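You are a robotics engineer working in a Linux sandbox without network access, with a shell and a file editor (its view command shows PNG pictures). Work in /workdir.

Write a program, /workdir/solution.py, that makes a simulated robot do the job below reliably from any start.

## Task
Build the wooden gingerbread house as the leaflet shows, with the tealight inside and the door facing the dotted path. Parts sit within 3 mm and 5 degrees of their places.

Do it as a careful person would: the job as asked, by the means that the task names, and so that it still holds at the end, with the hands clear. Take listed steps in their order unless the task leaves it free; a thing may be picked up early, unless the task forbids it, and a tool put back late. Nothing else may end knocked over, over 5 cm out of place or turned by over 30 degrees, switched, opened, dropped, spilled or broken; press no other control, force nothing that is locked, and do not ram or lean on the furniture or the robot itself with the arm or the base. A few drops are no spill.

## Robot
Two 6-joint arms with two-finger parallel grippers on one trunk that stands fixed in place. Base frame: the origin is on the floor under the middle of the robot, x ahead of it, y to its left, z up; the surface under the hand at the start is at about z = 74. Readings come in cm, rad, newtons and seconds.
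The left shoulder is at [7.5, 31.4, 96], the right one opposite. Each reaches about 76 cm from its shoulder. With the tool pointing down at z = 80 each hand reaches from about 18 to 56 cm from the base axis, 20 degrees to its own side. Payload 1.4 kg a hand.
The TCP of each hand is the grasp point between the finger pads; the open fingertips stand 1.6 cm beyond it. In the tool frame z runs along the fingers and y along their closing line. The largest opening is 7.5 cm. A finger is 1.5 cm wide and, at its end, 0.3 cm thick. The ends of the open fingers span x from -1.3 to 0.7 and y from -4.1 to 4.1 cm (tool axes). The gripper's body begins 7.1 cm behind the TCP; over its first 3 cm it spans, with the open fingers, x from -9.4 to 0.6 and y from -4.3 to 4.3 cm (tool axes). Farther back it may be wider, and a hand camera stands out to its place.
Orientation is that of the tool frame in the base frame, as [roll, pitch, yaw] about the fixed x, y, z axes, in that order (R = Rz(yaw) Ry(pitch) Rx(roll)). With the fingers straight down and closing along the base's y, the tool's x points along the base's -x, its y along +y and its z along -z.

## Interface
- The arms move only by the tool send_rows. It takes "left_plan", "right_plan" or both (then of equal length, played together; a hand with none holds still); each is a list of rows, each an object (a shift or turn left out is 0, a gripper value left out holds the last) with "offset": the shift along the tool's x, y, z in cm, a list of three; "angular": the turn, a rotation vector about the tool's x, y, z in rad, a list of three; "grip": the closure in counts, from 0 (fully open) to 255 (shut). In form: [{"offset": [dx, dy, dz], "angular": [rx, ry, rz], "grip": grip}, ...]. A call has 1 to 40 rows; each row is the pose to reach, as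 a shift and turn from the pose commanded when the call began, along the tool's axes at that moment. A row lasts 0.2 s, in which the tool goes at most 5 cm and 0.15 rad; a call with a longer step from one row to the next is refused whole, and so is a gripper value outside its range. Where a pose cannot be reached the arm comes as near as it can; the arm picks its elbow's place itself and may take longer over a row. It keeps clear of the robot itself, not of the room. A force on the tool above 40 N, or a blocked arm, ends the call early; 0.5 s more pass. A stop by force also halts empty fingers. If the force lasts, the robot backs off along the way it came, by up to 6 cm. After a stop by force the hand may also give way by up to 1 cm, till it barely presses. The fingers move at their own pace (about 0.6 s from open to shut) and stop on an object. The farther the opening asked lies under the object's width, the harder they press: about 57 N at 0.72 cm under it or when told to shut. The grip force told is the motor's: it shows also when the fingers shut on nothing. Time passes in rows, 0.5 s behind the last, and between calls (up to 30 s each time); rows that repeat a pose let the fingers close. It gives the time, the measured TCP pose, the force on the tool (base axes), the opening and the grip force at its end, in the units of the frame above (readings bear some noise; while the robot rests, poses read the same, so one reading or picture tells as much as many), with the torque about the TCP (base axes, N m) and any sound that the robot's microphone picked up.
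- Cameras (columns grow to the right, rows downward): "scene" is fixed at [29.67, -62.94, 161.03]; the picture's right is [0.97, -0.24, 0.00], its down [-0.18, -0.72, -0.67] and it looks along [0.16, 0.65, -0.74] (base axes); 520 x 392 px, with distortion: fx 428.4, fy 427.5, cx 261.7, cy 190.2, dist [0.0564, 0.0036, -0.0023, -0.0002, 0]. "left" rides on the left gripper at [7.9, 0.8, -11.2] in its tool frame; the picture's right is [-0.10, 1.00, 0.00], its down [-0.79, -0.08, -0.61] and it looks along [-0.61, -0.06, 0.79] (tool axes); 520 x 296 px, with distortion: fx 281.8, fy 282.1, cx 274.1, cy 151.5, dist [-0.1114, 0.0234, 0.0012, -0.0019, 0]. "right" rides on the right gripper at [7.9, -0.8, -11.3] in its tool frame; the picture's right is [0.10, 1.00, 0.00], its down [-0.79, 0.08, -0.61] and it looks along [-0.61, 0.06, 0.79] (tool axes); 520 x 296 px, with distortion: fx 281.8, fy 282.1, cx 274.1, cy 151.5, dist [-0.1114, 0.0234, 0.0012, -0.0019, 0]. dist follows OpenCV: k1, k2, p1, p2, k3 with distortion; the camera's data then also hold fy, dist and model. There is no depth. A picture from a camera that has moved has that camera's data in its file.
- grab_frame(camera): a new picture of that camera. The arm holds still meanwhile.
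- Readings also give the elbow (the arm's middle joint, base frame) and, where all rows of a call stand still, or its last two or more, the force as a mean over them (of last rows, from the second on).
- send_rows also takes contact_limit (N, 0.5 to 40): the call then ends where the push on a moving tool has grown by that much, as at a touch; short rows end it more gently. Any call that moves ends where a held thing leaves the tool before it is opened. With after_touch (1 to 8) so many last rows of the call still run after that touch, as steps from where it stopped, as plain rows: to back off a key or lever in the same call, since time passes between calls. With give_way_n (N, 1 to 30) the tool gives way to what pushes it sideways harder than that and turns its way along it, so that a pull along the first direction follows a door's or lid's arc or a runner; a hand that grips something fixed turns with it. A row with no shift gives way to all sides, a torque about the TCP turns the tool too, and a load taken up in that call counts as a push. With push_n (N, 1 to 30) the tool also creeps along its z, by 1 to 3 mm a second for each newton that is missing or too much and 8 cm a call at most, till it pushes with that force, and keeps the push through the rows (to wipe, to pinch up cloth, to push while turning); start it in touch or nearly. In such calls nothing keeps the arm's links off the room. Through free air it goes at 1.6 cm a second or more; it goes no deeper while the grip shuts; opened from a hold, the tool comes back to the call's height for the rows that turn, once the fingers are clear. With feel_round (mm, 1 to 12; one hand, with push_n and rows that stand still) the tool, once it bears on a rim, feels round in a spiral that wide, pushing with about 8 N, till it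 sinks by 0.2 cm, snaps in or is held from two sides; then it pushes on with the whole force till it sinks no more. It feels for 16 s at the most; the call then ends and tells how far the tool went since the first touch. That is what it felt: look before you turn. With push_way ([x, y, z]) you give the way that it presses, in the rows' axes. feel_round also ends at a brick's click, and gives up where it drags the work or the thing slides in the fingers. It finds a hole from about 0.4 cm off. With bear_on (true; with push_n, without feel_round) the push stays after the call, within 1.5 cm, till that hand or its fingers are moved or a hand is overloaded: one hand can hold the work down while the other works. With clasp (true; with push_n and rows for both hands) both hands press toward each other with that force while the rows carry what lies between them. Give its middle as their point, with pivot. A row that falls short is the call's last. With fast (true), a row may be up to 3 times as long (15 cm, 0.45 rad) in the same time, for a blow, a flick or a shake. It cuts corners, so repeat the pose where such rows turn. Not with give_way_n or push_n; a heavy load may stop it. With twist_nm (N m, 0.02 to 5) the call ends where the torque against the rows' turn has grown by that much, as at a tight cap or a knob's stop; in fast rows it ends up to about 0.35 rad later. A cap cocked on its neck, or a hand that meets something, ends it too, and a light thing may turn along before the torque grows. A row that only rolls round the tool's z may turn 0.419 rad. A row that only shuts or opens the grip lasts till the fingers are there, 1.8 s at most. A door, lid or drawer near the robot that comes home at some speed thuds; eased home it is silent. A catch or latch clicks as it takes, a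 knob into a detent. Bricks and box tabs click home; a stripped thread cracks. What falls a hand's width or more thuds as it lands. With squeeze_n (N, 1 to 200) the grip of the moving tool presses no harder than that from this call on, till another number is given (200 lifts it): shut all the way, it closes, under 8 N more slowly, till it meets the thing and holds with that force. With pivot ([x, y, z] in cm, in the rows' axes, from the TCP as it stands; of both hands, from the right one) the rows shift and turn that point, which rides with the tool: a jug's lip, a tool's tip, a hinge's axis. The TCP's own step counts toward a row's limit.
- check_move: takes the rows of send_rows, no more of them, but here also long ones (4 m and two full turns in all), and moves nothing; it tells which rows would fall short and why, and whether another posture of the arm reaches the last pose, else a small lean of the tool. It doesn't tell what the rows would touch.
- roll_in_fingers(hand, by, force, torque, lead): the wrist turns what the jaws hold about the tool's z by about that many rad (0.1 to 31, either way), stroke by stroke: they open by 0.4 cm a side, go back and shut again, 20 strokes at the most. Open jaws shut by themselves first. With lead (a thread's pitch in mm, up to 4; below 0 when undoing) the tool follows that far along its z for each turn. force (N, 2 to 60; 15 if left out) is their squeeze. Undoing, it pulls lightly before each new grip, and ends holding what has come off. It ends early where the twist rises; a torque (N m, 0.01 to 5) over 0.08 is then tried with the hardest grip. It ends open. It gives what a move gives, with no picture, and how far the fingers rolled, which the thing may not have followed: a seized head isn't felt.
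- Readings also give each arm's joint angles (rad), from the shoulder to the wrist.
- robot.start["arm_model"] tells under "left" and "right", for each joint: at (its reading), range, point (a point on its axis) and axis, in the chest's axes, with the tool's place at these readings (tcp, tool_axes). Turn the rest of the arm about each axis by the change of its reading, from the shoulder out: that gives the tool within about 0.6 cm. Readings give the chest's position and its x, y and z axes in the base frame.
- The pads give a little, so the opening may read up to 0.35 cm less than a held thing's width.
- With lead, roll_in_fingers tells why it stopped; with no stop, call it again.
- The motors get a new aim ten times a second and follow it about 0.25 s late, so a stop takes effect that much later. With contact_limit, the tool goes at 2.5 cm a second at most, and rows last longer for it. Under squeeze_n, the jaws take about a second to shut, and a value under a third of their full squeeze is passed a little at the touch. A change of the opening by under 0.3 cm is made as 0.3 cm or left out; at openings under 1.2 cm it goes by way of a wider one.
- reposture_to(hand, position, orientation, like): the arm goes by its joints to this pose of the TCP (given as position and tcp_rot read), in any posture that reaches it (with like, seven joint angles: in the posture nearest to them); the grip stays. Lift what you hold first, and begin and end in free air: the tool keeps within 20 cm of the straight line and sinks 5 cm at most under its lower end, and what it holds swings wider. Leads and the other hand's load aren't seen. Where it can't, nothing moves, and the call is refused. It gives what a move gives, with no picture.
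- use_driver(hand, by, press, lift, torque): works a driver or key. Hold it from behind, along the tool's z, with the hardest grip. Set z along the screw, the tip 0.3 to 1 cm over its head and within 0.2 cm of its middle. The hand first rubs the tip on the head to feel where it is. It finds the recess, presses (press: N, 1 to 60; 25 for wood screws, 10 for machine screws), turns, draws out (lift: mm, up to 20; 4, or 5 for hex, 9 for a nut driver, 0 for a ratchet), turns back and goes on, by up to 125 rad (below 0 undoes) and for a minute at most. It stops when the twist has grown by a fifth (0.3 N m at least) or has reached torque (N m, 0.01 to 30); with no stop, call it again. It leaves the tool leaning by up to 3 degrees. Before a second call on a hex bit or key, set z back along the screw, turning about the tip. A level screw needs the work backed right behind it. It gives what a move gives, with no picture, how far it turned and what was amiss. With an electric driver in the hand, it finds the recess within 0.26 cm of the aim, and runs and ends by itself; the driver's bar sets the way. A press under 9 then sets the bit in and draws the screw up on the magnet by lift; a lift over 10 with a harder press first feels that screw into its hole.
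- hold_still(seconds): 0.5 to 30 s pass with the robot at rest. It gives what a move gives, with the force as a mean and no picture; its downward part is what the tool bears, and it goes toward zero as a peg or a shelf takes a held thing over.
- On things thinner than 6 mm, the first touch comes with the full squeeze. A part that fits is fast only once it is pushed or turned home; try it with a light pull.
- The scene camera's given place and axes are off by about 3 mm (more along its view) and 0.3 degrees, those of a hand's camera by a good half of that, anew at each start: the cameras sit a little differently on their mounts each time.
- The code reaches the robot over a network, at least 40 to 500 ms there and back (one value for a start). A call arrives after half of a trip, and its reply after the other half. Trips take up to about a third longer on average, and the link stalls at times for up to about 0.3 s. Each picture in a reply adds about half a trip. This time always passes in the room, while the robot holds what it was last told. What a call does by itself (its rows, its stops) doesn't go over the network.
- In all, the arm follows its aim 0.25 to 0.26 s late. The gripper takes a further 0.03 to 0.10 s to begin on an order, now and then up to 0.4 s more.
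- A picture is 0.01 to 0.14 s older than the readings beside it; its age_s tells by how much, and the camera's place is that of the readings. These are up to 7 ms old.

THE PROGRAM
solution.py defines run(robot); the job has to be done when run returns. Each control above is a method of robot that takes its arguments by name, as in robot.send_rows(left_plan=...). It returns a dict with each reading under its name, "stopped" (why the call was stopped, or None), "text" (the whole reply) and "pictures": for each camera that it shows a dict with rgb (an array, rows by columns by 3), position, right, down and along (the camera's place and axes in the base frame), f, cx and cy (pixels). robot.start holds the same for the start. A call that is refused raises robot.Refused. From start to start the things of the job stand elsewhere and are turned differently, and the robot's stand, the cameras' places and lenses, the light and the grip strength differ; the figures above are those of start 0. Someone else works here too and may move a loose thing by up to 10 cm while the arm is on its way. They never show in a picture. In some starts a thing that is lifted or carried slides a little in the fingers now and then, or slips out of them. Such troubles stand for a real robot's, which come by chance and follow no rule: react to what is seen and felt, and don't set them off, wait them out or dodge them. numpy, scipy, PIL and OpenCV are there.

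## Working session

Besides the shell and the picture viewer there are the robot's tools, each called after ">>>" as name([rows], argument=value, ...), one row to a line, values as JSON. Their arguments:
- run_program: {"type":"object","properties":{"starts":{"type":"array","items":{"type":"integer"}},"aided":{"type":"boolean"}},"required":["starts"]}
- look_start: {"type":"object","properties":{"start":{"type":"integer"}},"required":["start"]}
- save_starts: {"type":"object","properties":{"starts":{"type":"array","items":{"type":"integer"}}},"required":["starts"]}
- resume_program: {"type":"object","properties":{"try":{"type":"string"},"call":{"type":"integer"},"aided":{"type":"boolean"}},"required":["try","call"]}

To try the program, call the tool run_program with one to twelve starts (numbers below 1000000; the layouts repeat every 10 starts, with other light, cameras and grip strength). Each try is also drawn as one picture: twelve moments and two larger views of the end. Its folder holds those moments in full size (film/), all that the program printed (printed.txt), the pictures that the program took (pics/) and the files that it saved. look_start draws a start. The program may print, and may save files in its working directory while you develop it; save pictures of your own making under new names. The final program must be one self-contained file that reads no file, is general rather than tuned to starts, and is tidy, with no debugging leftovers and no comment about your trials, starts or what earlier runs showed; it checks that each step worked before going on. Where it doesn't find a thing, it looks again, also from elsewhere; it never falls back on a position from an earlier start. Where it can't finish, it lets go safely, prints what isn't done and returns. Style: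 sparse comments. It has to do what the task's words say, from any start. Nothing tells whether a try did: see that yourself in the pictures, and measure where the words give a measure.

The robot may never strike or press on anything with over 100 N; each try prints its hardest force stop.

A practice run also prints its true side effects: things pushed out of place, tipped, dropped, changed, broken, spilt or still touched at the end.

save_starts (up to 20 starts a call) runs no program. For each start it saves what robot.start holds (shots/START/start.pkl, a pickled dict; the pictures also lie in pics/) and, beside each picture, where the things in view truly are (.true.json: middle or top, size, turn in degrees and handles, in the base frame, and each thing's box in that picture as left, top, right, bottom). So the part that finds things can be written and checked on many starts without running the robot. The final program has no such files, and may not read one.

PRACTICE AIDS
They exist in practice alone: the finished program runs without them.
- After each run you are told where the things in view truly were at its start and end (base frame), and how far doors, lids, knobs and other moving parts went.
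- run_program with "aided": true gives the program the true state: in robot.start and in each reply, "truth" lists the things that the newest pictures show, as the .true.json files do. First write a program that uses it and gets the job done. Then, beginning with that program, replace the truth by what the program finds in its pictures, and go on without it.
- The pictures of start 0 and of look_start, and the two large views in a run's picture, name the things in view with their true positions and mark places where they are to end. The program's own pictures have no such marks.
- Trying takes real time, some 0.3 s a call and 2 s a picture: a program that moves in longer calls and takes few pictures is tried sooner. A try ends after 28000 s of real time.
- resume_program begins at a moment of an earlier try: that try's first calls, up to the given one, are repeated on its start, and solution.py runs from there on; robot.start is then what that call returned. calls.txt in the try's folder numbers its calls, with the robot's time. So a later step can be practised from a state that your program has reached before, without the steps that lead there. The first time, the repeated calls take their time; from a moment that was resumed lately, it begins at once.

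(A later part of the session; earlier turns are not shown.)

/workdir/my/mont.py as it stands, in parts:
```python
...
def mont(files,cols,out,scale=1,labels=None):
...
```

>>> run_program(starts=[0], aided=true)

```text
start 0: the program ran to its end; ended at 54 s after 40 calls; force stops 0; side effects: none; picture: runs/003_start0/film.png
truly, at the start (base frame, cm): snowy house base middle [57.7, 2.4, 77.8], turned -84.0 degrees; door gable middle [59.1, 37.8, 81.0], turned -82.0 degrees; window gable middle [60.6, 26.3, 81.0], turned -82.0 degrees; side wall middle [54.3, 37.2, 77.9], turned -82.0 degrees; side wall middle [55.8, 25.7, 77.9], turned -82.0 degrees; roof panel middle [51.6, -17.4, 75.2], turned -88.0 degrees; roof panel middle [51.2, -29.5, 75.2], turned -91.0 degrees; ridge bar middle [67.7, -17.9, 75.2], turned -12.0 degrees; chimney middle [62.7, -34.8, 75.6], turned -100.0 degrees; battery tealight middle [42.5, 11.2, 75.8], turned -110.0 degrees; wooden fir middle [36.4, 19.5, 77.1], turned -61.0 degrees; wooden fir middle [44.5, 29.1, 77.1], turned -108.0 degrees; striped lamp post middle [49.1, 35.9, 77.1], turned -84.0 degrees; slotted wall holder middle [57.4, 31.8, 75.1], turned -82.0 degrees
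truly, at the end (base frame, cm): snowy house base middle [58.0, -0.2, 77.8], turned -86.0 degrees; door gable middle [59.0, 37.8, 81.0], turned -83.0 degrees; window gable middle [61.1, 26.5, 80.9], turned -83.0 degrees; side wall middle [58.6, 22.6, 79.1], turned -40.0 degrees; side wall middle [63.7, 14.5, 75.2], turned -140.0 degrees; roof panel middle [51.6, -17.4, 75.2], turned -88.0 degrees; roof panel middle [51.2, -29.5, 75.2], turned -91.0 degrees; ridge bar middle [67.7, -17.9, 75.2], turned -12.0 degrees; chimney middle [62.7, -34.8, 75.6], turned -100.0 degrees; battery tealight middle [42.5, 11.2, 75.8], turned -110.0 degrees; wooden fir middle [36.4, 19.5, 77.1], turned -61.0 degrees; wooden fir middle [44.5, 29.1, 77.1], turned -108.0 degrees; striped lamp post middle [49.1, 35.9, 77.1], turned -84.0 degrees; house leaflet middle [83.0, 11.2, 87.3], turned -87.0 degrees; slotted wall holder middle [57.3, 31.8, 75.1], turned -83.0 degrees
None [] 0.31 [0.251, 1.025, 0.0, 0.29, 1.309, 1.655, 0.147]
go left [78.34  6.77 95.89] err [-19.21   9.51   2.81] [-0.43 -5.06 -0.4 ] None [] 0.3 [0.267, 1.016, 0.0, 0.305, 1.3, 1.656, 0.15]
go left [78.34 -2.23 95.89] err [-19.9   17.62   1.33] [-0.05 -2.51 -0.67] None [] 0.32 [0.284, 1.068, 0.0, 0.253, 1.349, 1.658, 0.164]
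go left [74.34 -2.23 87.89] err [-19.78  17.83   0.48] [ 0.52 -0.38 -0.62] None [] 0.4 [0.304, 0.73, 0.0, 1.229, 0.752, 1.665, 0.182]
go left [74.34  6.77 87.89] err [-19.01  17.43   0.49] [ 0.27 -2.41  1.8 ] None [] 0.39 [0.126, 0.646, 0.0, 1.379, 0.639, 1.609, 0.058]
go left [74.34 15.77 87.89] err [-18.98  17.39   0.4 ] [-0.   -2.62  1.91] None [] 0.38 [-0.073, 0.635, 0.0, 1.4, 0.628, 1.515, -0.115]
go left [74.34 25.77 87.89] err [-18.74  17.24   1.98] [ 0.37 -5.36  1.43] None [] 0.43 [-0.283, 0.667, 0.0, 1.295, 0.672, 1.412, -0.307]
go left [71.25 25.74 81.73] err [-17.55  17.31   2.39] [-0.81 -6.79  0.53] None [] 0.42 [-0.283, 0.782, 0.0, 1.293, 0.71, 1.435, -0.337]
go left [71.25 15.74 81.73] err [-18.65  17.27   0.39] [-1.08 -2.78 -1.46] None [] 0.52 [-0.073, 0.75, 0.0, 1.422, 0.661, 1.501, -0.173]
go left [71.25  6.74 81.73] err [-18.72  18.89   0.43] [ 1.14 -2.99 -0.  ] None [] 0.65 [0.103, 0.747, 0.0, 1.428, 0.653, 1.599, 0.009]
go left [71.25 -2.26 81.73] err [-18.69  17.19   1.79] [ 0.12 -4.98 -1.59] None [] 0.71 [0.323, 0.791, 0.0, 1.299, 0.716, 1.653, 0.194]
go left [ 45.   5. 100.] err [-18.54  17.19  -0.63] [-0.25 -6.42 -0.79] None [] 0.69 [0.326, -0.141, 0.0, 1.888, 1.286, 1.602, 0.311]
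go left [ 35.  15. 102.] err [-19.04  17.39  -1.27] [ 0.73 -5.66  2.53] None [] 0.51 [-0.182, -0.565, 0.0, 2.105, 1.503, 1.567, -0.138]
go left [48.27  6.9  88.5 ] err [-20.02  17.46  -0.41] [-0.56 -2.23  1.35] None [] 0.48 [0.262, 0.047, 0.0, 2.175, 0.878, 1.571, -0.065]
go left [47.  32.8 91.5] err [-19.04  17.16  -0.69] [ 0.93 -4.69  0.93] None [] 0.62 [-0.668, 0.192, 0.0, 1.894, 0.983, 1.534, -0.651]
go left [33.82 25.88 86.92] err [-16.83  18.27  -0.63] [-0.48 -3.21  0.42] None [] 0.49 [-0.78, -0.166, 0.0, 2.45, 0.822, 1.525, -0.773]
go left [ 25.  45. 100.] err [ -7.94  -0.72 -13.73] [-0.31 -3.5   0.2 ] None [] 0.34 [-0.784, -0.166, 0.0, 2.45, 0.817, 1.525, -0.778]
go right [ 43.38 -25.12  88.98] err [-0.83 -0.4   0.32] [-0.03  0.69  0.89] None [] 0.6 [0.11, 0.592, 0.0, 1.405, 1.157, 1.569, 0.093]
go right [48.27 -2.1  88.4 ] err [-0.83 -5.89  0.7 ] [ 1.58 -2.02 -4.76] None [] 0.53 [0.468, 1.094, 0.0, 0.51, 1.494, 1.566, 0.202]
```

```bash
cd /workdir/runs/003_start0; ls . pics film; cat printed.txt | head -90; cat calls.txt | head -20
```

```text
.:
calls.txt
film
film.png
log.pkl
pics
printed.txt
solution.py

film:
00_0s.png
01_5s.png
02_11s.png
03_11s.png
04_17s.png
05_22s.png
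06_29s.png
07_35s.png
08_43s.png
09_43s.png
10_50s.png
11_54s.png

pics:
000_left.json
000_left.png
000_right.json
000_right.png
000_scene.json
000_scene.png
004_left.json
004_left.png
006_left.json
006_left.png
008_left.json
008_left.png
011_left.json
011_left.png
013_left.json
013_left.png
015_left.json
015_left.png
018_left.json
018_left.png
020_left.json
020_left.png
022_left.json
022_left.png
025_left.json
025_left.png
027_left.json
027_left.png
030_left.json
030_left.png
032_left.json
032_left.png
037_left.json
037_left.png
040_left.json
040_left.png
042_left.json
042_left.png
046_right.json
046_right.png
048_right.json
048_right.png
go left [ 30.  35. 102.] err [ 0.01  0.23 -0.1 ] [ 0.19 -1.09 -1.58] None [] 0.49 [-0.18, 0.054, 0.0, 1.611, 1.457, 1.569, -0.208]
time_s: 1.9
left_position: [30.01, 35.23, 101.9]
left_tcp_rot: [3.138, 0.019, 3.114]
left_force: [-5.1, -1.6, -3.6]
left_torque: [0.05, -0.06, -0.12]
left_width: 7.5
left_gripper_force: 0.1
left_joint angles: [-0.18, 0.054, 0.0, 1.611, 1.457, 1.569, -0.208]
left_elbow: [9.41, 30.6, 122.41]
right_position: [29.01, -42.18, 101.04]
right_tcp_rot: [-3.136, -0.009, 3.131]
right_force: [-0.6, 0.5, 0.8]
right_torque: [0.02, 0.04, -0.01]
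right_width: 7.5
right_gripper_force: 0.1
right_joint angles: [-0.415, 0.117, 0.0, 1.581, 1.449, 1.578, -0.405]
right_elbow: [10.7, -32.09, 122.2]
left joints allow a turn about the tool's z of: [1.92, -2.269]
chest position: [0.01, 0.0, 95.99]
chest axes: [[1.0, 0.0, 0.0], [0.0, 1.0, 0.0], [0.0, 0.0, 1.0]]
go left [54.41 15.01 98.68] err [-1.    0.33  0.03] [-0.16  1.32 -0.86] None [] 0.72 [0.316, 0.614, 0.0, 1.023, 1.012, 1.67, 0.192]
taken
dict_keys(['stopped', 'text', 'taken', 'truth', 'pictures'])
go left [78.34 25.77 95.89] err [-18.18  -8.55   3.04] [-0.82 -6.99  0.97] None [] 0.38 [0.246, 1.005, 0.0, 0.333, 1.251, 1.66, 0.152]
go left [78.34 15.77 95.89] err [-18.99   1.32   2.86] [-0.46 -5.06  0.37] None [] 0.31 [0.251, 1.025, 0.0, 0.29, 1.309, 1.655, 0.147]
go left [78.34  6.77 95.89] err [-19.21   9.51   2.81] [-0.43 -5.06 -0.4 ] None [] 0.3 [0.267, 1.016, 0.0, 0.305, 1.3, 1.656, 0.15]
go left [78.34 -2.23 95.89] err [-19.9   17.62   1.33] [-0.05 -2.51 -0.67] None [] 0.32 [0.284, 1.068, 0.0, 0.253, 1.349, 1.658, 0.164]
go left [74.34 -2.23 87.89] err [-19.78  17.83   0.48] [ 0.52 -0.38 -0.62] None [] 0.4 [0.304, 0.73, 0.0, 1.229, 0.752, 1.665, 0.182]
go left [74.34  6.77 87.89] err [-19.01  17.43   0.49] [ 0.27 -2.41  1.8 ] None [] 0.39 [0.126, 0.646, 0.0, 1.379, 0.639, 1.609, 0.058]
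go left [74.34 15.77 87.89] err [-18.98  17.39   0.4 ] [-0.   -2.62  1.91] None [] 0.38 [-0.073, 0.635, 0.0, 1.4, 0.628, 1.515, -0.115]
go left [74.34 25.77 87.89] err [-18.74  17.24   1.98] [ 0.37 -5.36  1.43] None [] 0.43 [-0.283, 0.667, 0.0, 1.295, 0.672, 1.412, -0.307]
go left [71.25 25.74 81.73] err [-17.55  17.31   2.39] [-0.81 -6.79  0.53] None [] 0.42 [-0.283, 0.782, 0.0, 1.293, 0.71, 1.435, -0.337]
go left [71.25 15.74 81.73] err [-18.65  17.27   0.39] [-1.08 -2.78 -1.46] None [] 0.52 [-0.073, 0.75, 0.0, 1.422, 0.661, 1.501, -0.173]
go left [71.25  6.74 81.73] err [-18.72  18.89   0.43] [ 1.14 -2.99 -0.  ] None [] 0.65 [0.103, 0.747, 0.0, 1.428, 0.653, 1.599, 0.009]
go left [71.25 -2.26 81.73] err [-18.69  17.19   1.79] [ 0.12 -4.98 -1.59] None [] 0.71 [0.323, 0.791, 0.0, 1.299, 0.716, 1.653, 0.194]
go left [ 45.   5. 100.] err [-18.54  17.19  -0.63] [-0.25 -6.42 -0.79] None [] 0.69 [0.326, -0.141, 0.0, 1.888, 1.286, 1.602, 0.311]
go left [ 35.  15. 102.] err [-19.04  17.39  -1.27] [ 0.73 -5.66  2.53] None [] 0.51 [-0.182, -0.565, 0.0, 2.105, 1.503, 1.567, -0.138]
go left [48.27  6.9  88.5 ] err [-20.02  17.46  -0.41] [-0.56 -2.23  1.35] None [] 0.48 [0.262, 0.047, 0.0, 2.175, 0.878, 1.571, -0.065]
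go left [47.  32.8 91.5] err [-19.04  17.16  -0.69] [ 0.93 -4.69  0.93] None [] 0.62 [-0.668, 0.192, 0.0, 1.894, 0.983, 1.534, -0.651]
go left [33.82 25.88 86.92] err [-16.83  18.27  -0.63] [-0.48 -3.21  0.42] None [] 0.49 [-0.78, -0.166, 0.0, 2.45, 0.822, 1.525, -0.773]
go left [ 25.  45. 100.] err [ -7.94  -0.72 -13.73] [-0.31 -3.5   0.2 ] None [] 0.34 [-0.784, -0.166, 0.0, 2.45, 0.817, 1.525, -0.778]
go right [ 43.38 -25.12  88.98] err [-0.83 -0.4   0.32] [-0.03  0.69  0.89] None [] 0.6 [0.11, 0.592, 0.0, 1.405, 1.157, 1.569, 0.093]
go right [48.27 -2.1  88.4 ] err [-0.83 -5.89  0.7 ] [ 1.58 -2.02 -4.76] None [] 0.53 [0.468, 1.094, 0.0, 0.51, 1.494, 1.566, 0.202]
1 1.9 s send_rows
2 5.1 s send_rows
3 5.5 s grab_frame
4 7.2 s send_rows
5 7.6 s grab_frame
6 9.0 s send_rows
7 9.5 s grab_frame
8 10.8 s send_rows
9 11.3 s grab_frame
10 12.7 s send_rows
11 13.1 s grab_frame
12 14.9 s send_rows
13 15.3 s grab_frame
14 17.1 s send_rows
15 17.5 s grab_frame
16 19.3 s send_rows
17 19.8 s grab_frame
18 21.7 s send_rows
19 22.2 s grab_frame
20 23.9 s send_rows
```

View /workdir/runs/003_start0/film.png

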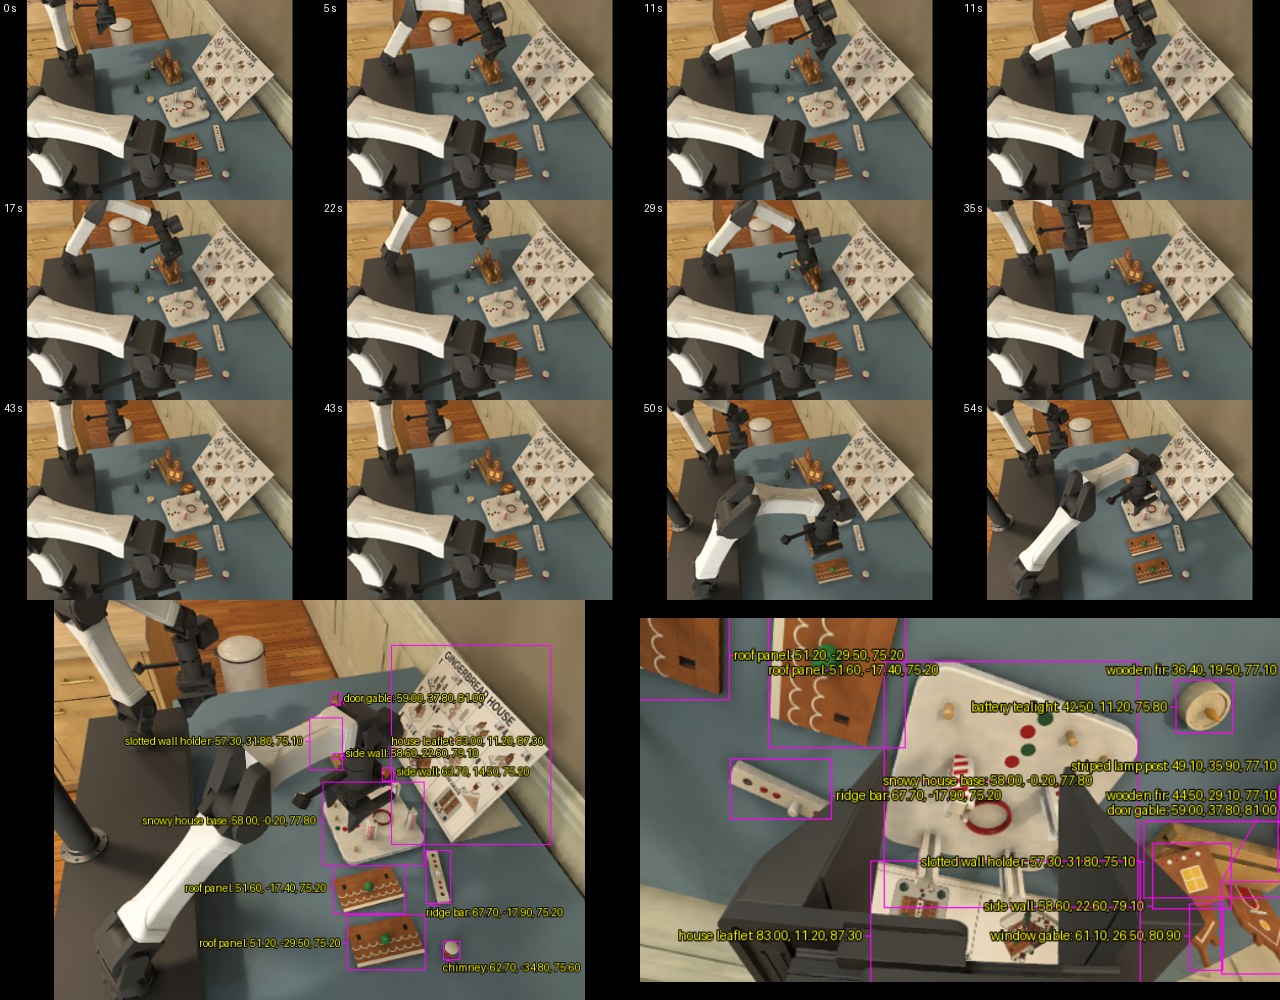

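```bash
cd /workdir; cat > my/flip.py <<'E'
import sys,cv2
sys.path.insert(0,'/workdir')
from my.mont import mont
fs=sys.argv[4:]
mont([cv2.imread(f)[::-1,::-1].copy() for f in fs],int(sys.argv[2]),sys.argv[1],float(sys.argv[3]),[f.split('/')[-1][:-4] for f in fs])
E
cd runs/003_start0/pics; python3 /workdir/my/flip.py /workdir/my/a.png 2 1.8 004_left.png 006_left.png 013_left.png 015_left.png 018_left.png 048_right.png
```

```text
(no output)
```

View /workdir/my/a.png

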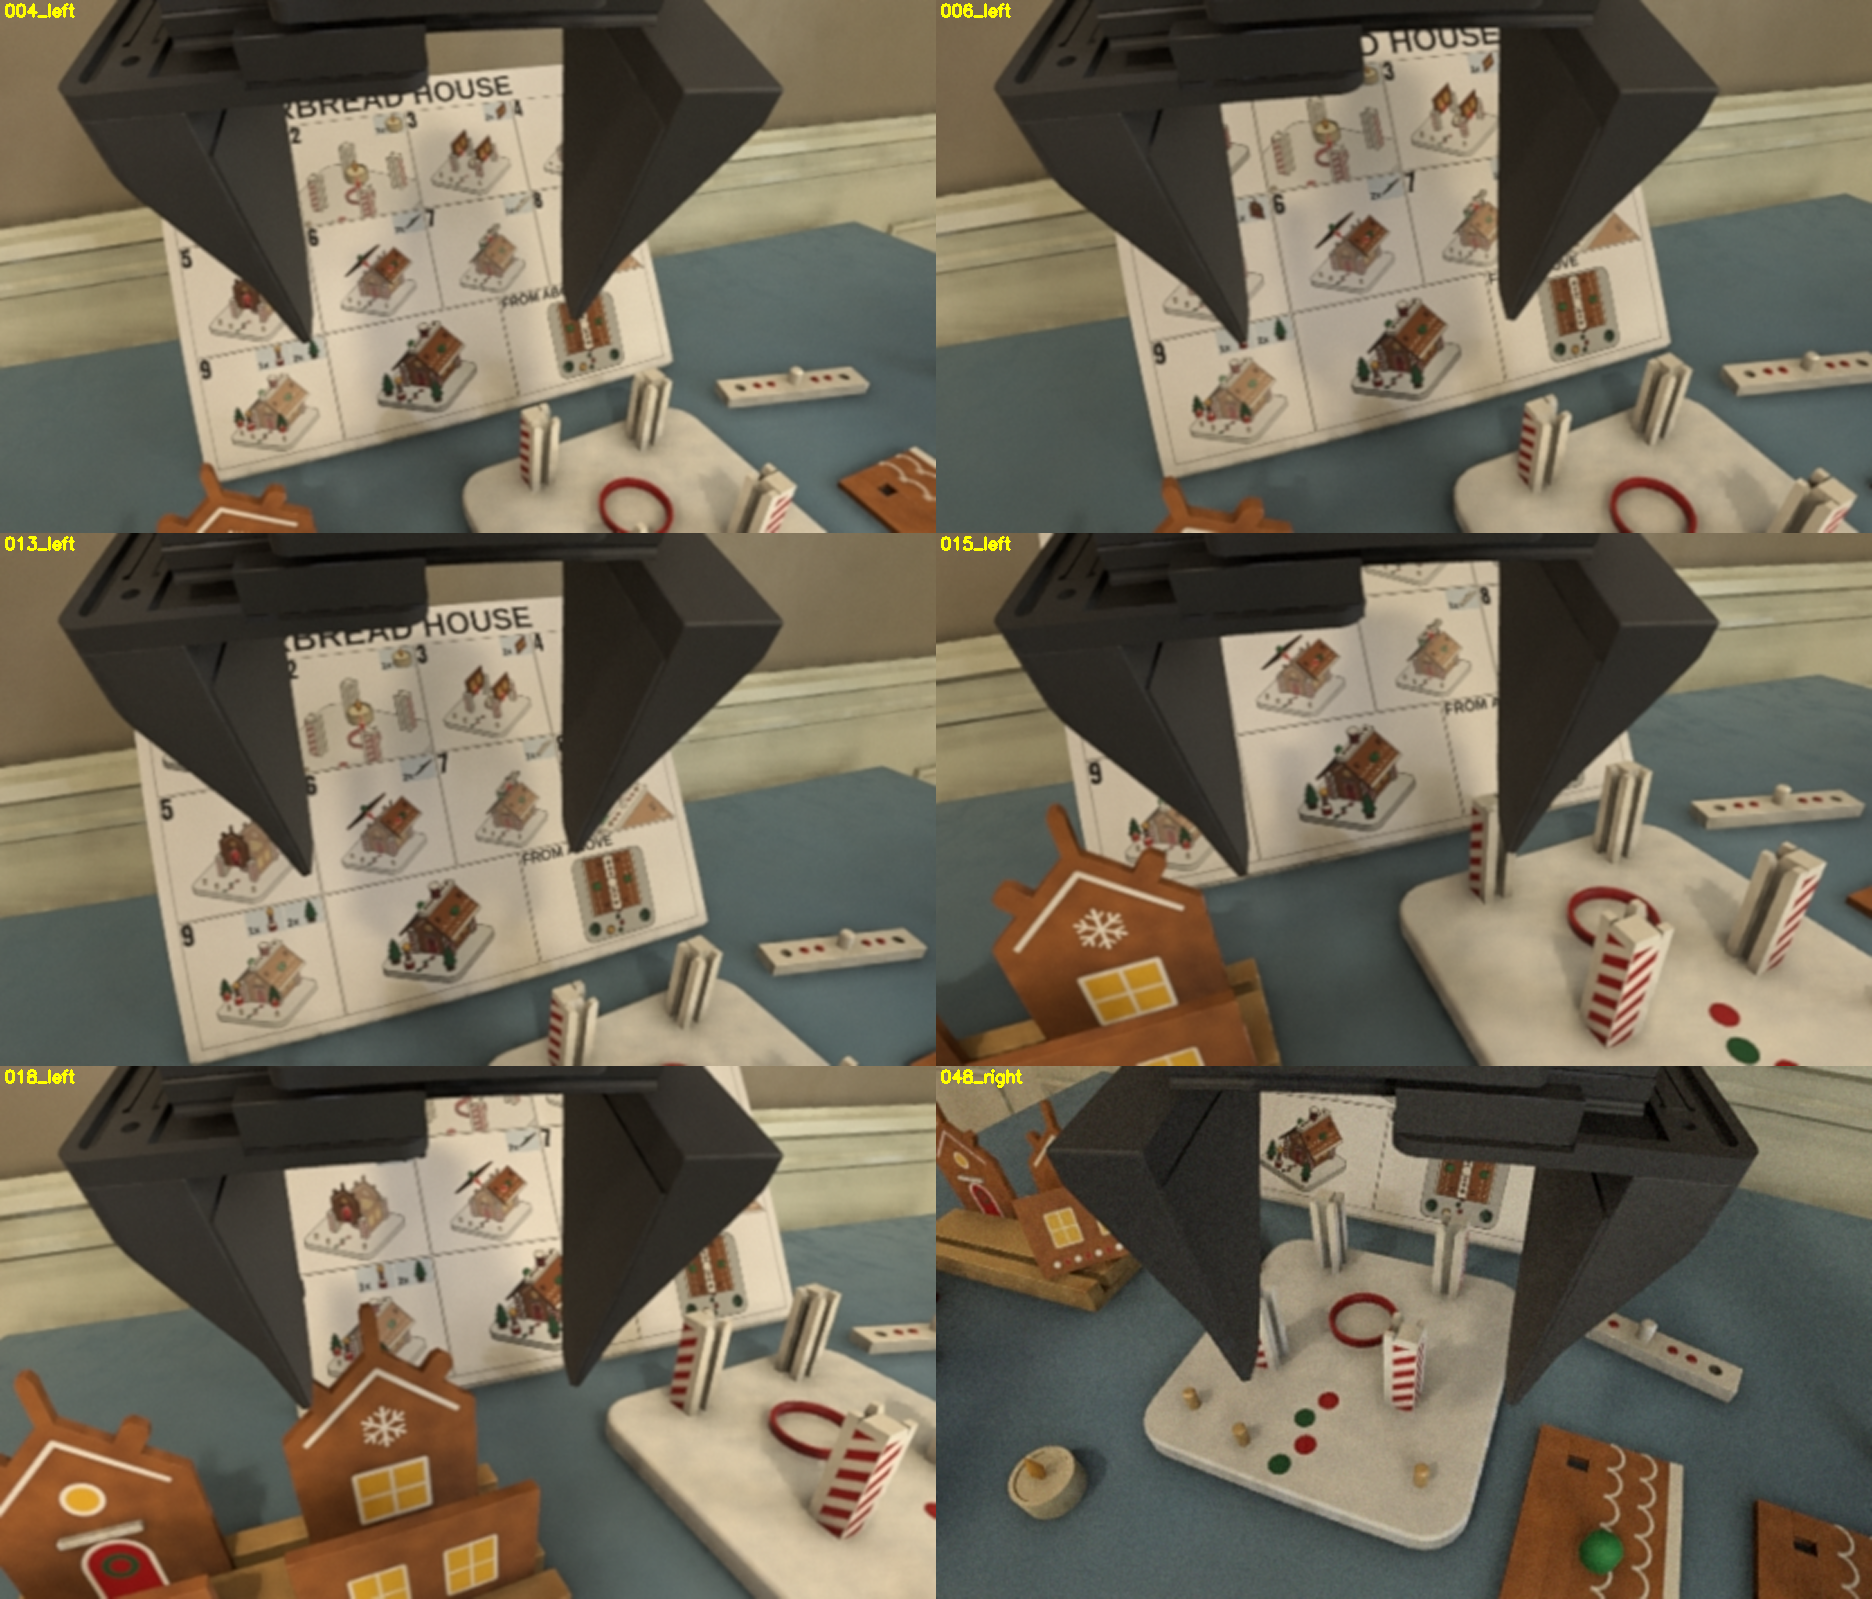

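```bash
cd /workdir; cat > my/kin.py <<'E'
import numpy as np
from scipy.spatial.transform import Rotation as Ro
def rotv(w):
    t=np.linalg.norm(w)
    if t<1e-12: return np.eye(3)
    x,y,z=w/t;K=np.array([[0,-z,y],[z,0,-x],[-y,x,0]])
    return np.eye(3)+np.sin(t)*K+(1-np.cos(t))*K@K
def logr(R): return Ro.from_matrix(R).as_rotvec()
def pose(R=np.eye(3),p=(0,0,0)):
    T=np.eye(4);T[:3,:3]=R;T[:3,3]=p;return T
def inv(T): return pose(T[:3,:3].T,-T[:3,:3].T@T[:3,3])
DOWN=np.diag([-1.,1,-1])
def ori(yaw=0,pitch=0,roll=0):
    return (Ro.from_euler('z',yaw,degrees=True)*Ro.from_euler('y',-pitch,degrees=True)*Ro.from_euler('x',roll,degrees=True)).as_matrix()@DOWN
J6=[0,1,3,4,5,6]
class Kin:
    def __init__(s,start,h):
        m=start['arm_model'][h]
        C=pose(np.array(start['chest axes']).T,start['chest position'])
        s.q0=np.array(m['at'])[J6];s.lim=np.array(m['range'])[J6]
        s.pt=np.array(m['point'])[J6]@C[:3,:3].T+C[:3,3];ax=np.array(m['axis'])[J6]@C[:3,:3].T
        s.ax=ax/np.linalg.norm(ax,axis=1)[:,None]
        s.T0=C@pose(Ro.from_matrix(np.array(m['tool_axes']).T).as_matrix(),m['tcp'])
    def fk(s,q,jac=False):
        T=np.eye(4);A=[];P=[]
        for i in range(6):
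            A.append(T[:3,:3]@s.ax[i]);P.append(T[:3,:3]@s.pt[i]+T[:3,3])
            R=rotv(s.ax[i]*(q[i]-s.q0[i]));T=T@pose(R,s.pt[i]-R@s.pt[i])
        T=T@s.T0
        if not jac: return T
        A=np.array(A);P=np.array(P)
        return T,np.r_[np.cross(A,T[:3,3]-P).T,A.T]
    def ik(s,T,q=None,it=60):
        q=np.array([0,.6,1.3,1.,1.57,0]) if q is None else np.array(q,float)
        W=np.array([1,1,1,20,20,20.])
        for k in range(it):
            F,J=s.fk(q,True)
            e=np.r_[T[:3,3]-F[:3,3],logr(T[:3,:3]@F[:3,:3].T)]*W
            n=np.linalg.norm(e)
            if n<1e-4: break
            J=J*W[:,None]
            d=np.linalg.solve(J.T@J+np.eye(6)*min(1.,n)*.3,J.T@e)
            q=np.clip(q+d*min(1,.4/np.abs(d).max()),s.lim[:,0],s.lim[:,1])
        return q,n
E
python3 - <<'E'
from my.kin import *
import pickle,re
np.set_printoptions(precision=3,suppress=True,linewidth=160)
S=[pickle.load(open(f'shots/{i}/start.pkl','rb')) for i in range(20)]
K=Kin(S[0],'left');KR=Kin(S[0],'right')
for h,k in (('left',K),('right',KR)):
  for s in S[:8]:
    m=s['arm_model'][h]
    T=k.fk(np.array(m['at'])[J6]);k2=Kin(s,h)
    print(h,T[:3,3]-k2.T0[:3,3],T[:3,3]-s[h+'_position'],np.degrees(logr(T[:3,:3]@Ro.from_euler('xyz',s[h+'_tcp_rot']).as_matrix().T)))
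print('max reach from axis, elbow>=0.4')
for z in (76,80,86,91):
  out=[]
  for pitch in (0,10,20,30,40,50,60,70):
    q=None;best=0
    for x in np.arange(40,90,.5):
        q,n=K.ik(pose(ori(0,pitch),[x,30,z]),q)
        if n>.01 or q[2]<.4: break
        best=x-6
    out.append(best)
  print(z,out)
for q2 in (0.035,.2,.3,.4,.6,.8): print(q2, np.linalg.norm(K.fk(np.array([0,1,q2,1.57-1-q2+1.57,1.57,0]))[:3,3]+[4.5,0,24]-np.array([8,30,96])))
E
```

```text
left [0. 0. 0.] [ 0.    -0.001 -0.   ] [0.032 0.029 0.034]
left [-0.016  0.006 -0.019] [-0.016  0.006  0.001] [-0.03 -0.02  0.04]
left [ 0.01   0.013 -0.036] [ 0.01   0.002 -0.026] [ 0.052  0.038 -0.066]
left [ 0.02  -0.    -0.023] [ 0.01  -0.001 -0.023] [-0.038 -0.049 -0.014]
left [0.002 0.019 0.011] [ 0.002  0.009 -0.009] [-0.022  0.01  -0.01 ]
left [-0.018 -0.007  0.006] [ 0.002 -0.015 -0.004] [-0.038  0.039  0.041]
left [ 0.007 -0.     0.008] [ 0.028 -0.001 -0.022] [-0.027  0.022 -0.021]
left [ 0.013 -0.002 -0.006] [ 0.003 -0.012 -0.016] [ 0.006 -0.011 -0.031]
right [0. 0. 0.] [ 0.017 -0.008 -0.01 ] [0.058 0.047 0.024]
right [ 0.021  0.007 -0.033] [ 0.011  0.017 -0.023] [0.009 0.063 0.012]
right [ 0.01   0.011 -0.039] [ 0.017  0.022 -0.029] [ 0.036  0.009 -0.05 ]
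right [ 0.023  0.006 -0.027] [ 0.03  -0.013 -0.027] [-0.015 -0.002  0.031]
right [0.021 0.019 0.008] [ 0.021  0.019 -0.012] [-0.022 -0.013 -0.003]
right [ 0.001 -0.015 -0.011] [ 0.022  0.016 -0.021] [ 0.035 -0.059  0.019]
right [ 0.009 -0.005  0.01 ] [ 0.023 -0.003  0.   ] [-0.071  0.062  0.006]
right [ 0.02  -0.001 -0.015] [ 0.023 -0.001 -0.015] [-0.045  0.036  0.   ]
max reach from axis, elbow>=0.4
76 [np.float64(48.5), np.float64(53.0), np.float64(57.0), np.float64(61.5), np.float64(65.5), np.float64(69.0), np.float64(71.5), 0]
80 [np.float64(48.0), np.float64(52.5), np.float64(56.5), np.float64(61.0), np.float64(65.0), np.float64(68.5), np.float64(72.0), 0]
86 [np.float64(47.0), np.float64(51.0), np.float64(55.5), np.float64(59.5), np.float64(64.0), np.float64(68.0), np.float64(71.5), np.float64(74.0)]
91 [np.float64(44.5), np.float64(49.0), np.float64(53.5), np.float64(58.0), np.float64(62.5), np.float64(67.0), np.float64(70.5), np.float64(73.5)]
0.035 51.4301733152854
0.2 51.70009331897066
0.3 51.6926429586117
0.4 51.55606588738273
0.6 50.89722208871047
0.8 49.730157342544985
```

```bash
cd /workdir; cat > my/xlib.py <<'E'
import pickle,time
np.set_printoptions(precision=3,suppress=True,linewidth=170)
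class Arm:
    def __init__(s,robot,h,log):
        s.r=robot;s.h=h;s.last=robot.start;s.k=Kin(robot.start,h);s.log=log
        s.T=s.read();s.q=s.qread()
        p=robot.start['pictures'][h]
        s.C=inv(s.T)@pose(Ro.from_matrix(np.array([p['right'],p['down'],p['along']]).T).as_matrix(),p['position'])
    def qread(s): return np.array(s.last[s.h+'_joint angles'])[J6]
    def read(s):
        return pose(Ro.from_euler('xyz',s.last[s.h+'_tcp_rot']).as_matrix(),s.last[s.h+'_position'])
    def reset(s):
        T=s.read()
        s.last=s.r.reposture_to(hand=s.h,position=list(T[:3,3]),orientation=list(Ro.from_matrix(T[:3,:3]).as_euler('xyz')),like=list(s.last[s.h+'_joint angles']))
        s.T=T;s.q=s.k.ik(T,s.qread())[0]
    def ok(s,T):
        q,n=s.k.ik(T,s.q)
        if n>.01: q,n=s.k.ik(T)
        return q if n<.01 and q[2]>.42 else None
    def goq(s,q,v=3.,hold=0,grip=None,**kw):
        T=s.k.fk(q)
        n=int(max(1,np.ceil(np.linalg.norm(T[:3,3]-s.T[:3,3])*1.2/v),np.ceil(np.abs(q-s.q).max()/.1),np.ceil(np.linalg.norm(logr(s.T[:3,:3].T@T[:3,:3]))/.11)))
        return s.send([s.k.fk(s.q+(q-s.q)*k/n) for k in range(1,n+1)]+[T]*hold,q,grip,**kw)
    def go(s,T,v=3.,hold=0,grip=None,**kw):
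        q=s.ok(T)
        if q is None: print('unreachable',s.h,T[:3,3]);return False
        d=T[:3,3]-s.T[:3,3];w=logr(s.T[:3,:3].T@T[:3,:3])
        n=int(max(1,np.ceil(np.linalg.norm(d)/v),np.ceil(np.linalg.norm(w)/.12)))
        P=[pose(s.T[:3,:3]@rotv(w*k/n),s.T[:3,3]+d*k/n) for k in range(1,n+1)]
        if any(s.ok(p) is None for p in P): print('joint path');return s.goq(q,v,hold,grip,**kw)
        return s.send(P+[T]*hold,q,grip,**kw)
    def send(s,P,q,grip=None,**kw):
        rows=[]
        for T in P:
            D=inv(s.T)@T;rows.append(dict(offset=list(D[:3,3]),angular=list(logr(D[:3,:3]))))
            if grip is not None: rows[-1]['grip']=grip
        s.last=s.r.send_rows(**{s.h+'_plan':rows},**kw)
        q0=s.q;s.T=P[-1];s.q=q
        M=s.read()
        print(s.h,'to',s.T[:3,3].round(1),'err',(M[:3,3]-s.T[:3,3]).round(2),'dq',q-q0,'qerr',s.qread()-q,s.last[s.h+'_force'],s.last['stopped'] or '')
        s.log.append(dict(kind='move',h=s.h,q=q,q0=q0,T=s.T,r={k:v for k,v in s.last.items() if k!='pictures'}))
        if np.linalg.norm(M[:3,3]-s.T[:3,3])>4: raise RuntimeError('lost')
        return True
    def viewpose(s,target,dist,R,uv=(0,0)):
        d=np.array([uv[0],uv[1],1.]);d/=np.linalg.norm(d)
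        return pose(R,np.array(target)-R@s.C[:3,:3]@d*dist-R@s.C[:3,3])
    def snap(s,tag,cam=None):
        r=s.r.grab_frame(camera=cam or s.h)
        s.log.append(dict(kind='pic',h=cam or s.h,tag=tag,pic=r['pictures'][cam or s.h],truth=r.get('truth'),q=s.qread(),qc=s.q,T=s.read()))
        return r
E
cat > my/x2.py <<'E'
def run(robot):
    log=[]
    L=Arm(robot,'left',log);R=Arm(robot,'right',log)
    try:
        L.reset();R.reset()
        L.go(pose(ori(-10,20),[42,28,102]))
        L.go(pose(ori(-15,45),[60,18,100]))
        for z,ys,p in ((94,(25,16,7),55),(86,(7,16,25),45)):
            for y in ys:
                if L.go(L.viewpose([80.5+(z-88.5)*.5,y,z],21 if z>90 else 22,ori(-12,p),(0,-.25))): L.snap('leaf')
        L.go(pose(ori(-15,45),[60,18,100]));L.go(pose(ori(-10,20),[42,28,102]))
        R.go(pose(ori(20,20),[42,-20,102]));R.go(pose(ori(25,45),[60,-5,98]))
        for z,ys,p in ((94,(-3,6),55),(86,(6,-3),45),(79.5,(-3,6),35)):
            for y in ys:
                if R.go(R.viewpose([80.5+(z-88.5)*.5,y,z],21 if z>90 else 22,ori(20,p),(0,-.25))): R.snap('leaf')
        R.go(pose(ori(25,45),[60,-5,98]));R.go(pose(ori(20,20),[42,-20,102]))
    finally:
        pickle.dump(log,open('log.pkl','wb'))
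E
cat my/kin.py my/xlib.py my/x2.py > solution.py
```

```text
(no output)
```

>>> run_program(starts=[0], aided=true)

```text
start 0: the program ran to its end; ended at 21 s after 10 calls; force stops 0; side effects: none; picture: runs/004_start0/film.png
truly, at the start (base frame, cm): snowy house base middle [57.7, 2.4, 77.8], turned -84.0 degrees; door gable middle [59.1, 37.8, 81.0], turned -82.0 degrees; window gable middle [60.6, 26.3, 81.0], turned -82.0 degrees; side wall middle [54.3, 37.2, 77.9], turned -82.0 degrees; side wall middle [55.8, 25.7, 77.9], turned -82.0 degrees; roof panel middle [51.6, -17.4, 75.2], turned -88.0 degrees; roof panel middle [51.2, -29.5, 75.2], turned -91.0 degrees; ridge bar middle [67.7, -17.9, 75.2], turned -12.0 degrees; chimney middle [62.7, -34.8, 75.6], turned -100.0 degrees; battery tealight middle [42.5, 11.2, 75.8], turned -110.0 degrees; wooden fir middle [36.4, 19.5, 77.1], turned -61.0 degrees; wooden fir middle [44.5, 29.1, 77.1], turned -108.0 degrees; striped lamp post middle [49.1, 35.9, 77.1], turned -84.0 degrees; slotted wall holder middle [57.4, 31.8, 75.1], turned -82.0 degrees
truly, at the end (base frame, cm): snowy house base middle [57.7, 2.4, 77.8], turned -84.0 degrees; door gable middle [59.1, 37.8, 81.0], turned -82.0 degrees; window gable middle [60.6, 26.3, 81.0], turned -82.0 degrees; side wall middle [54.3, 37.2, 77.9], turned -82.0 degrees; side wall middle [55.8, 25.7, 77.9], turned -82.0 degrees; roof panel middle [51.6, -17.4, 75.2], turned -88.0 degrees; roof panel middle [51.2, -29.5, 75.2], turned -91.0 degrees; ridge bar middle [67.7, -17.9, 75.2], turned -12.0 degrees; chimney middle [62.7, -34.8, 75.6], turned -100.0 degrees; battery tealight middle [42.5, 11.2, 75.8], turned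 -110.0 degrees; wooden fir middle [36.4, 19.5, 77.1], turned -61.0 degrees; wooden fir middle [44.5, 29.1, 77.1], turned -108.0 degrees; striped lamp post middle [49.1, 35.9, 77.1], turned -84.0 degrees; slotted wall holder middle [57.4, 31.8, 75.1], turned -82.0 degrees
left to [ 42.  28. 102.] err [-0.73  0.   -0.07] dq [ 0.798  0.115 -0.346 -0.127 -0.051  0.62 ] qerr [-0.004 -0.016  0.02   0.011 -0.013 -0.019] [-5.6, 0.6, -2.7] 
left to [ 60.  18. 100.] err [-1.21  0.57 -0.38] dq [ 0.16   0.377 -0.286 -0.529  0.006  0.081] qerr [-0.009 -0.025  0.035  0.029 -0.013 -0.009] [-9.4, 2.7, -3.7] 
unreachable left [76.583 26.471 98.162]
unreachable left [76.583 17.471 98.162]
unreachable left [76.583  8.471 98.162]
unreachable left [72.489  8.53  91.649]
unreachable left [72.489 17.53  91.649]
unreachable left [72.489 26.53  91.649]
left to [ 60.  18. 100.] err [-0.69  0.39  0.07] dq [0. 0. 0. 0. 0. 0.] qerr [-0.009 -0.023  0.025  0.01  -0.013 -0.008] [-9.9, 3.3, -4.2] 
left to [ 42.  28. 102.] err [ 0.76 -0.28 -0.19] dq [-0.16  -0.377  0.286  0.529 -0.006 -0.081] qerr [ 0.001  0.019 -0.013 -0.017 -0.008  0.009] [6.4, -1.3, 3.1] 
right to [ 42. -20. 102.] err [-0.86 -0.33 -0.1 ] dq [ 0.683  0.131 -0.198 -0.285 -0.036  0.328] qerr [-0.005 -0.013  0.016  0.02  -0.009 -0.017] [-6.8, -2.6, -4.2] 
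right to [60. -5. 98.] err [-1.07 -0.58 -0.16] dq [ 0.166  0.535 -0.49  -0.482  0.026  0.074] qerr [-0.005 -0.028  0.035  0.027 -0.016 -0.01 ] [-11.3, -5.2, -4.0] 
unreachable right [76.867 -5.34  98.131]
unreachable right [76.867  3.66  98.131]
unreachable right [72.778  3.584 91.613]
unreachable right [72.778 -5.416 91.613]
unreachable right [70.543 -5.047 86.228]
unreachable right [70.543  3.953 86.228]
right to [60. -5. 98.] err [-0.72 -0.4   0.13] dq [0. 0. 0. 0. 0. 0.] qerr [-0.004 -0.025  0.027  0.015 -0.016 -0.01 ] [-12.0, -6.3, -4.0] 
right to [ 42. -20. 102.] err [ 1.18  0.36 -0.06] dq [-0.166 -0.535  0.49   0.482 -0.026 -0.074] qerr [ 0.005  0.02  -0.017 -0.035  0.01   0.014] [6.1, 1.4, 2.7]
```

```bash
cd /workdir; cat >> my/xlib.py <<'E'
    def look(s,tag,target,dist,R,uv=(0,-.25)):
        for d in np.arange(dist,dist+20,1.):
            T=s.viewpose(target,d,R,uv);q=s.ok(T)
            if q is not None and q[2]>.55:
                print('dist',d);s.go(T,hold=1);return s.snap(tag)
        print('no view',tag)
E
cat > my/x2.py <<'E'
def run(robot):
    log=[]
    L=Arm(robot,'left',log);R=Arm(robot,'right',log)
    try:
        L.reset();R.reset()
        L.go(pose(ori(-10,20),[42,28,102]))
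        L.go(pose(ori(-15,45),[60,18,100]))
        for z,ys,p in ((94,(25,16,7),65),(86,(7,16,25),55)):
            for y in ys:
                L.look('leaf',[80.5+(z-88.5)*.5,y,z],21,ori(-np.degrees(np.arctan2(30-y,74)),p),(0,-.25 if z>90 else -.4))
        L.go(pose(ori(-15,45),[60,18,100]));L.go(pose(ori(-10,20),[42,28,102]))
        R.go(pose(ori(20,20),[42,-20,102]));R.go(pose(ori(25,45),[60,-5,98]))
        for z,ys,p in ((94,(-3,6),65),(86,(6,-3),55),(79.5,(-3,6),50)):
            for y in ys:
                R.look('leaf',[80.5+(z-88.5)*.5,y,z],21,ori(np.degrees(np.arctan2(30+y,74)),p),(0,-.25 if z>90 else -.4))
        R.go(pose(ori(25,45),[60,-5,98]));R.go(pose(ori(20,20),[42,-20,102]))
    finally:
        pickle.dump(log,open('log.pkl','wb'))
E
cat my/kin.py my/xlib.py my/x2.py > solution.py
```

```text
(no output)
```

>>> run_program(starts=[1], aided=true)

```text
start 1: the program ran to its end; ended at 39 s after 34 calls; force stops 0; side effects: none; picture: runs/005_start1/film.png
truly, at the start (base frame, cm): snowy house base middle [52.3, 2.9, 77.8], turned -96.0 degrees; door gable middle [58.1, 33.5, 81.0], turned -90.0 degrees; window gable middle [58.0, 21.9, 81.0], turned -90.0 degrees; side wall middle [53.3, 33.5, 77.9], turned -90.0 degrees; side wall middle [53.2, 21.9, 77.9], turned -90.0 degrees; roof panel middle [50.8, -14.8, 75.2], turned -93.0 degrees; roof panel middle [42.7, -31.0, 75.2], turned -110.0 degrees; ridge bar middle [63.0, -18.6, 75.2], turned 3.0 degrees; chimney middle [56.5, -30.3, 75.6], turned -103.0 degrees; battery tealight middle [36.0, 15.1, 75.8], turned -97.0 degrees; wooden fir middle [39.0, 21.1, 77.1], turned -107.0 degrees; wooden fir middle [36.9, 30.1, 77.1], turned -119.0 degrees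; striped lamp post middle [47.2, 35.9, 77.1], turned -85.0 degrees
truly, at the end (base frame, cm): snowy house base middle [52.3, 2.9, 77.8], turned -96.0 degrees; door gable middle [58.1, 33.5, 81.0], turned -90.0 degrees; window gable middle [58.0, 21.9, 81.0], turned -90.0 degrees; side wall middle [53.3, 33.5, 77.9], turned -90.0 degrees; side wall middle [53.2, 21.9, 77.9], turned -90.0 degrees; roof panel middle [50.8, -14.8, 75.2], turned -93.0 degrees; roof panel middle [42.7, -31.0, 75.2], turned -110.0 degrees; ridge bar middle [63.0, -18.6, 75.2], turned 3.0 degrees; chimney middle [56.5, -30.3, 75.6], turned -103.0 degrees; battery tealight middle [36.0, 15.1, 75.8], turned -97.0 degrees; wooden fir middle [39.0, 21.1, 77.1], turned -107.0 degrees; wooden fir middle [36.9, 30.1, 77.1], turned -119.0 degrees; striped lamp post middle [47.2, 35.9, 77.1], turned -85.0 degrees; slotted wall holder middle [55.7, 27.7, 75.1], turned -90.0 degrees; house leaflet middle [80.3, 12.5, 87.3], turned -88.0 degrees
  0.14 -1.5 ] dq [ 0.026 -0.041  0.061  0.155  0.023  0.012] qerr [-0.007  0.037 -0.011 -0.029 -0.014 -0.005] [15.5, -3.8, 1.0] 
dist 22.0
left to [72.3 17.1 93.2] err [ 0.23 -0.07  0.98] dq [-0.114  0.05  -0.056  0.006 -0.    -0.   ] qerr [ 0.001 -0.004 -0.017  0.    -0.005 -0.006] [-17.3, 3.8, -2.9] 
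dist 21.0
left to [73.2 25.2 92.9] err [-0.43  0.22 -1.99] dq [-0.121 -0.021  0.054 -0.033 -0.001 -0.001] qerr [-0.002  0.027 -0.005  0.023 -0.004 -0.01 ] [0.4, 0.7, -1.4] 
left to [ 60.  18. 100.] err [1.08 0.16 0.52] dq [ 0.138 -0.488  0.466  0.197 -0.04  -0.039] qerr [-0.005  0.011 -0.015 -0.036  0.013  0.013] [10.0, -1.7, 3.2] 
left to [ 42.  28. 102.] err [ 1.33 -0.24 -0.2 ] dq [-0.161 -0.377  0.286  0.529 -0.006 -0.081] qerr [ 0.008  0.023 -0.016 -0.037  0.01   0.016] [6.4, -0.9, 3.5] 
right to [ 42. -20. 102.] err [-1.02 -0.27 -0.17] dq [ 0.668  0.135 -0.376 -0.116 -0.036  0.315] qerr [-0.002 -0.026  0.036  0.008 -0.009 -0.01 ] [-6.2, -2.0, -4.9] 
right to [60. -5. 98.] err [-0.65 -0.58 -0.04] dq [ 0.166  0.536 -0.492 -0.481  0.026  0.074] qerr [-0.007 -0.008 -0.001  0.041 -0.014 -0.012] [-11.2, -6.0, -4.4] 
dist 25.0
right to [72.6 -7.2 97. ] err [-0.44 -0.1  -0.12] dq [-0.107  0.311 -0.297 -0.363 -0.02  -0.008] qerr [ 0.002 -0.014  0.017  0.018  0.006 -0.006] [-0.8, 0.9, 0.6] 
dist 29.0
right to [69.6 -1.1 97.1] err [ 0.   -0.15 -2.04] dq [ 0.094 -0.055  0.102 -0.047 -0.008 -0.004] qerr [-0.001  0.031 -0.008  0.011  0.004 -0.002] [16.2, 6.6, 2.0] 
dist 30.0
right to [66.2 -0.5 95.9] err [ 0.27  0.08 -0.27] dq [ 0.037  0.023 -0.123  0.274  0.033  0.016] qerr [-0.003 -0.003  0.023 -0.034 -0.012 -0.009] [-6.1, -3.0, -2.5] 
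dist 26.0
right to [69.1 -6.7 94.5] err [-0.19 -0.14  0.49] dq [-0.102  0.003  0.047 -0.05   0.001  0.   ] qerr [-0.002 -0.009 -0.007  0.019 -0.008 -0.012] [-11.2, -4.9, -2.2] 
dist 24.0
right to [68.3 -5.7 88.1] err [-0.02 -0.07  1.42] dq [ 0.02   0.081  0.041 -0.035  0.015  0.013] qerr [-0.003 -0.029  0.008  0.006 -0.009 -0.006] [0.3, 0.2, 3.0] 
dist 28.0
right to [65.4  0.8 89.8] err [0.14 0.27 1.49] dq [ 0.108  0.011 -0.087  0.076  0.004  0.003] qerr [ 0.    -0.019 -0.008 -0.001 -0.006 -0.005] [-14.3, -7.7, -1.5] 
right to [60. -5. 98.] err [1.01 0.64 0.15] dq [-0.05  -0.373  0.316  0.144 -0.025 -0.022] qerr [ 0.005  0.025 -0.029 -0.032  0.011  0.011] [11.3, 5.2, 3.6] 
right to [ 42. -20. 102.] err [ 0.96  0.73 -0.3 ] dq [-0.166 -0.536  0.492  0.481 -0.026 -0.074] qerr [ 0.016  0.021 -0.01  -0.034  0.012  0.021] [6.2, 3.2, 3.4]
```

```bash
cd /workdir/runs/005_start1/pics; ls; python3 /workdir/my/flip.py /workdir/my/a.png 3 1.3 $(ls *.png | grep -v ^000)
```

```text
000_left.json
000_left.png
000_right.json
000_right.png
000_scene.json
000_scene.png
007_left.json
007_left.png
009_left.json
009_left.png
012_left.json
012_left.png
014_left.json
014_left.png
016_left.json
016_left.png
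018_left.json
018_left.png
026_right.json
026_right.png
028_right.json
028_right.png
031_right.json
031_right.png
033_right.json
033_right.png
035_right.json
035_right.png
038_right.json
038_right.png
```

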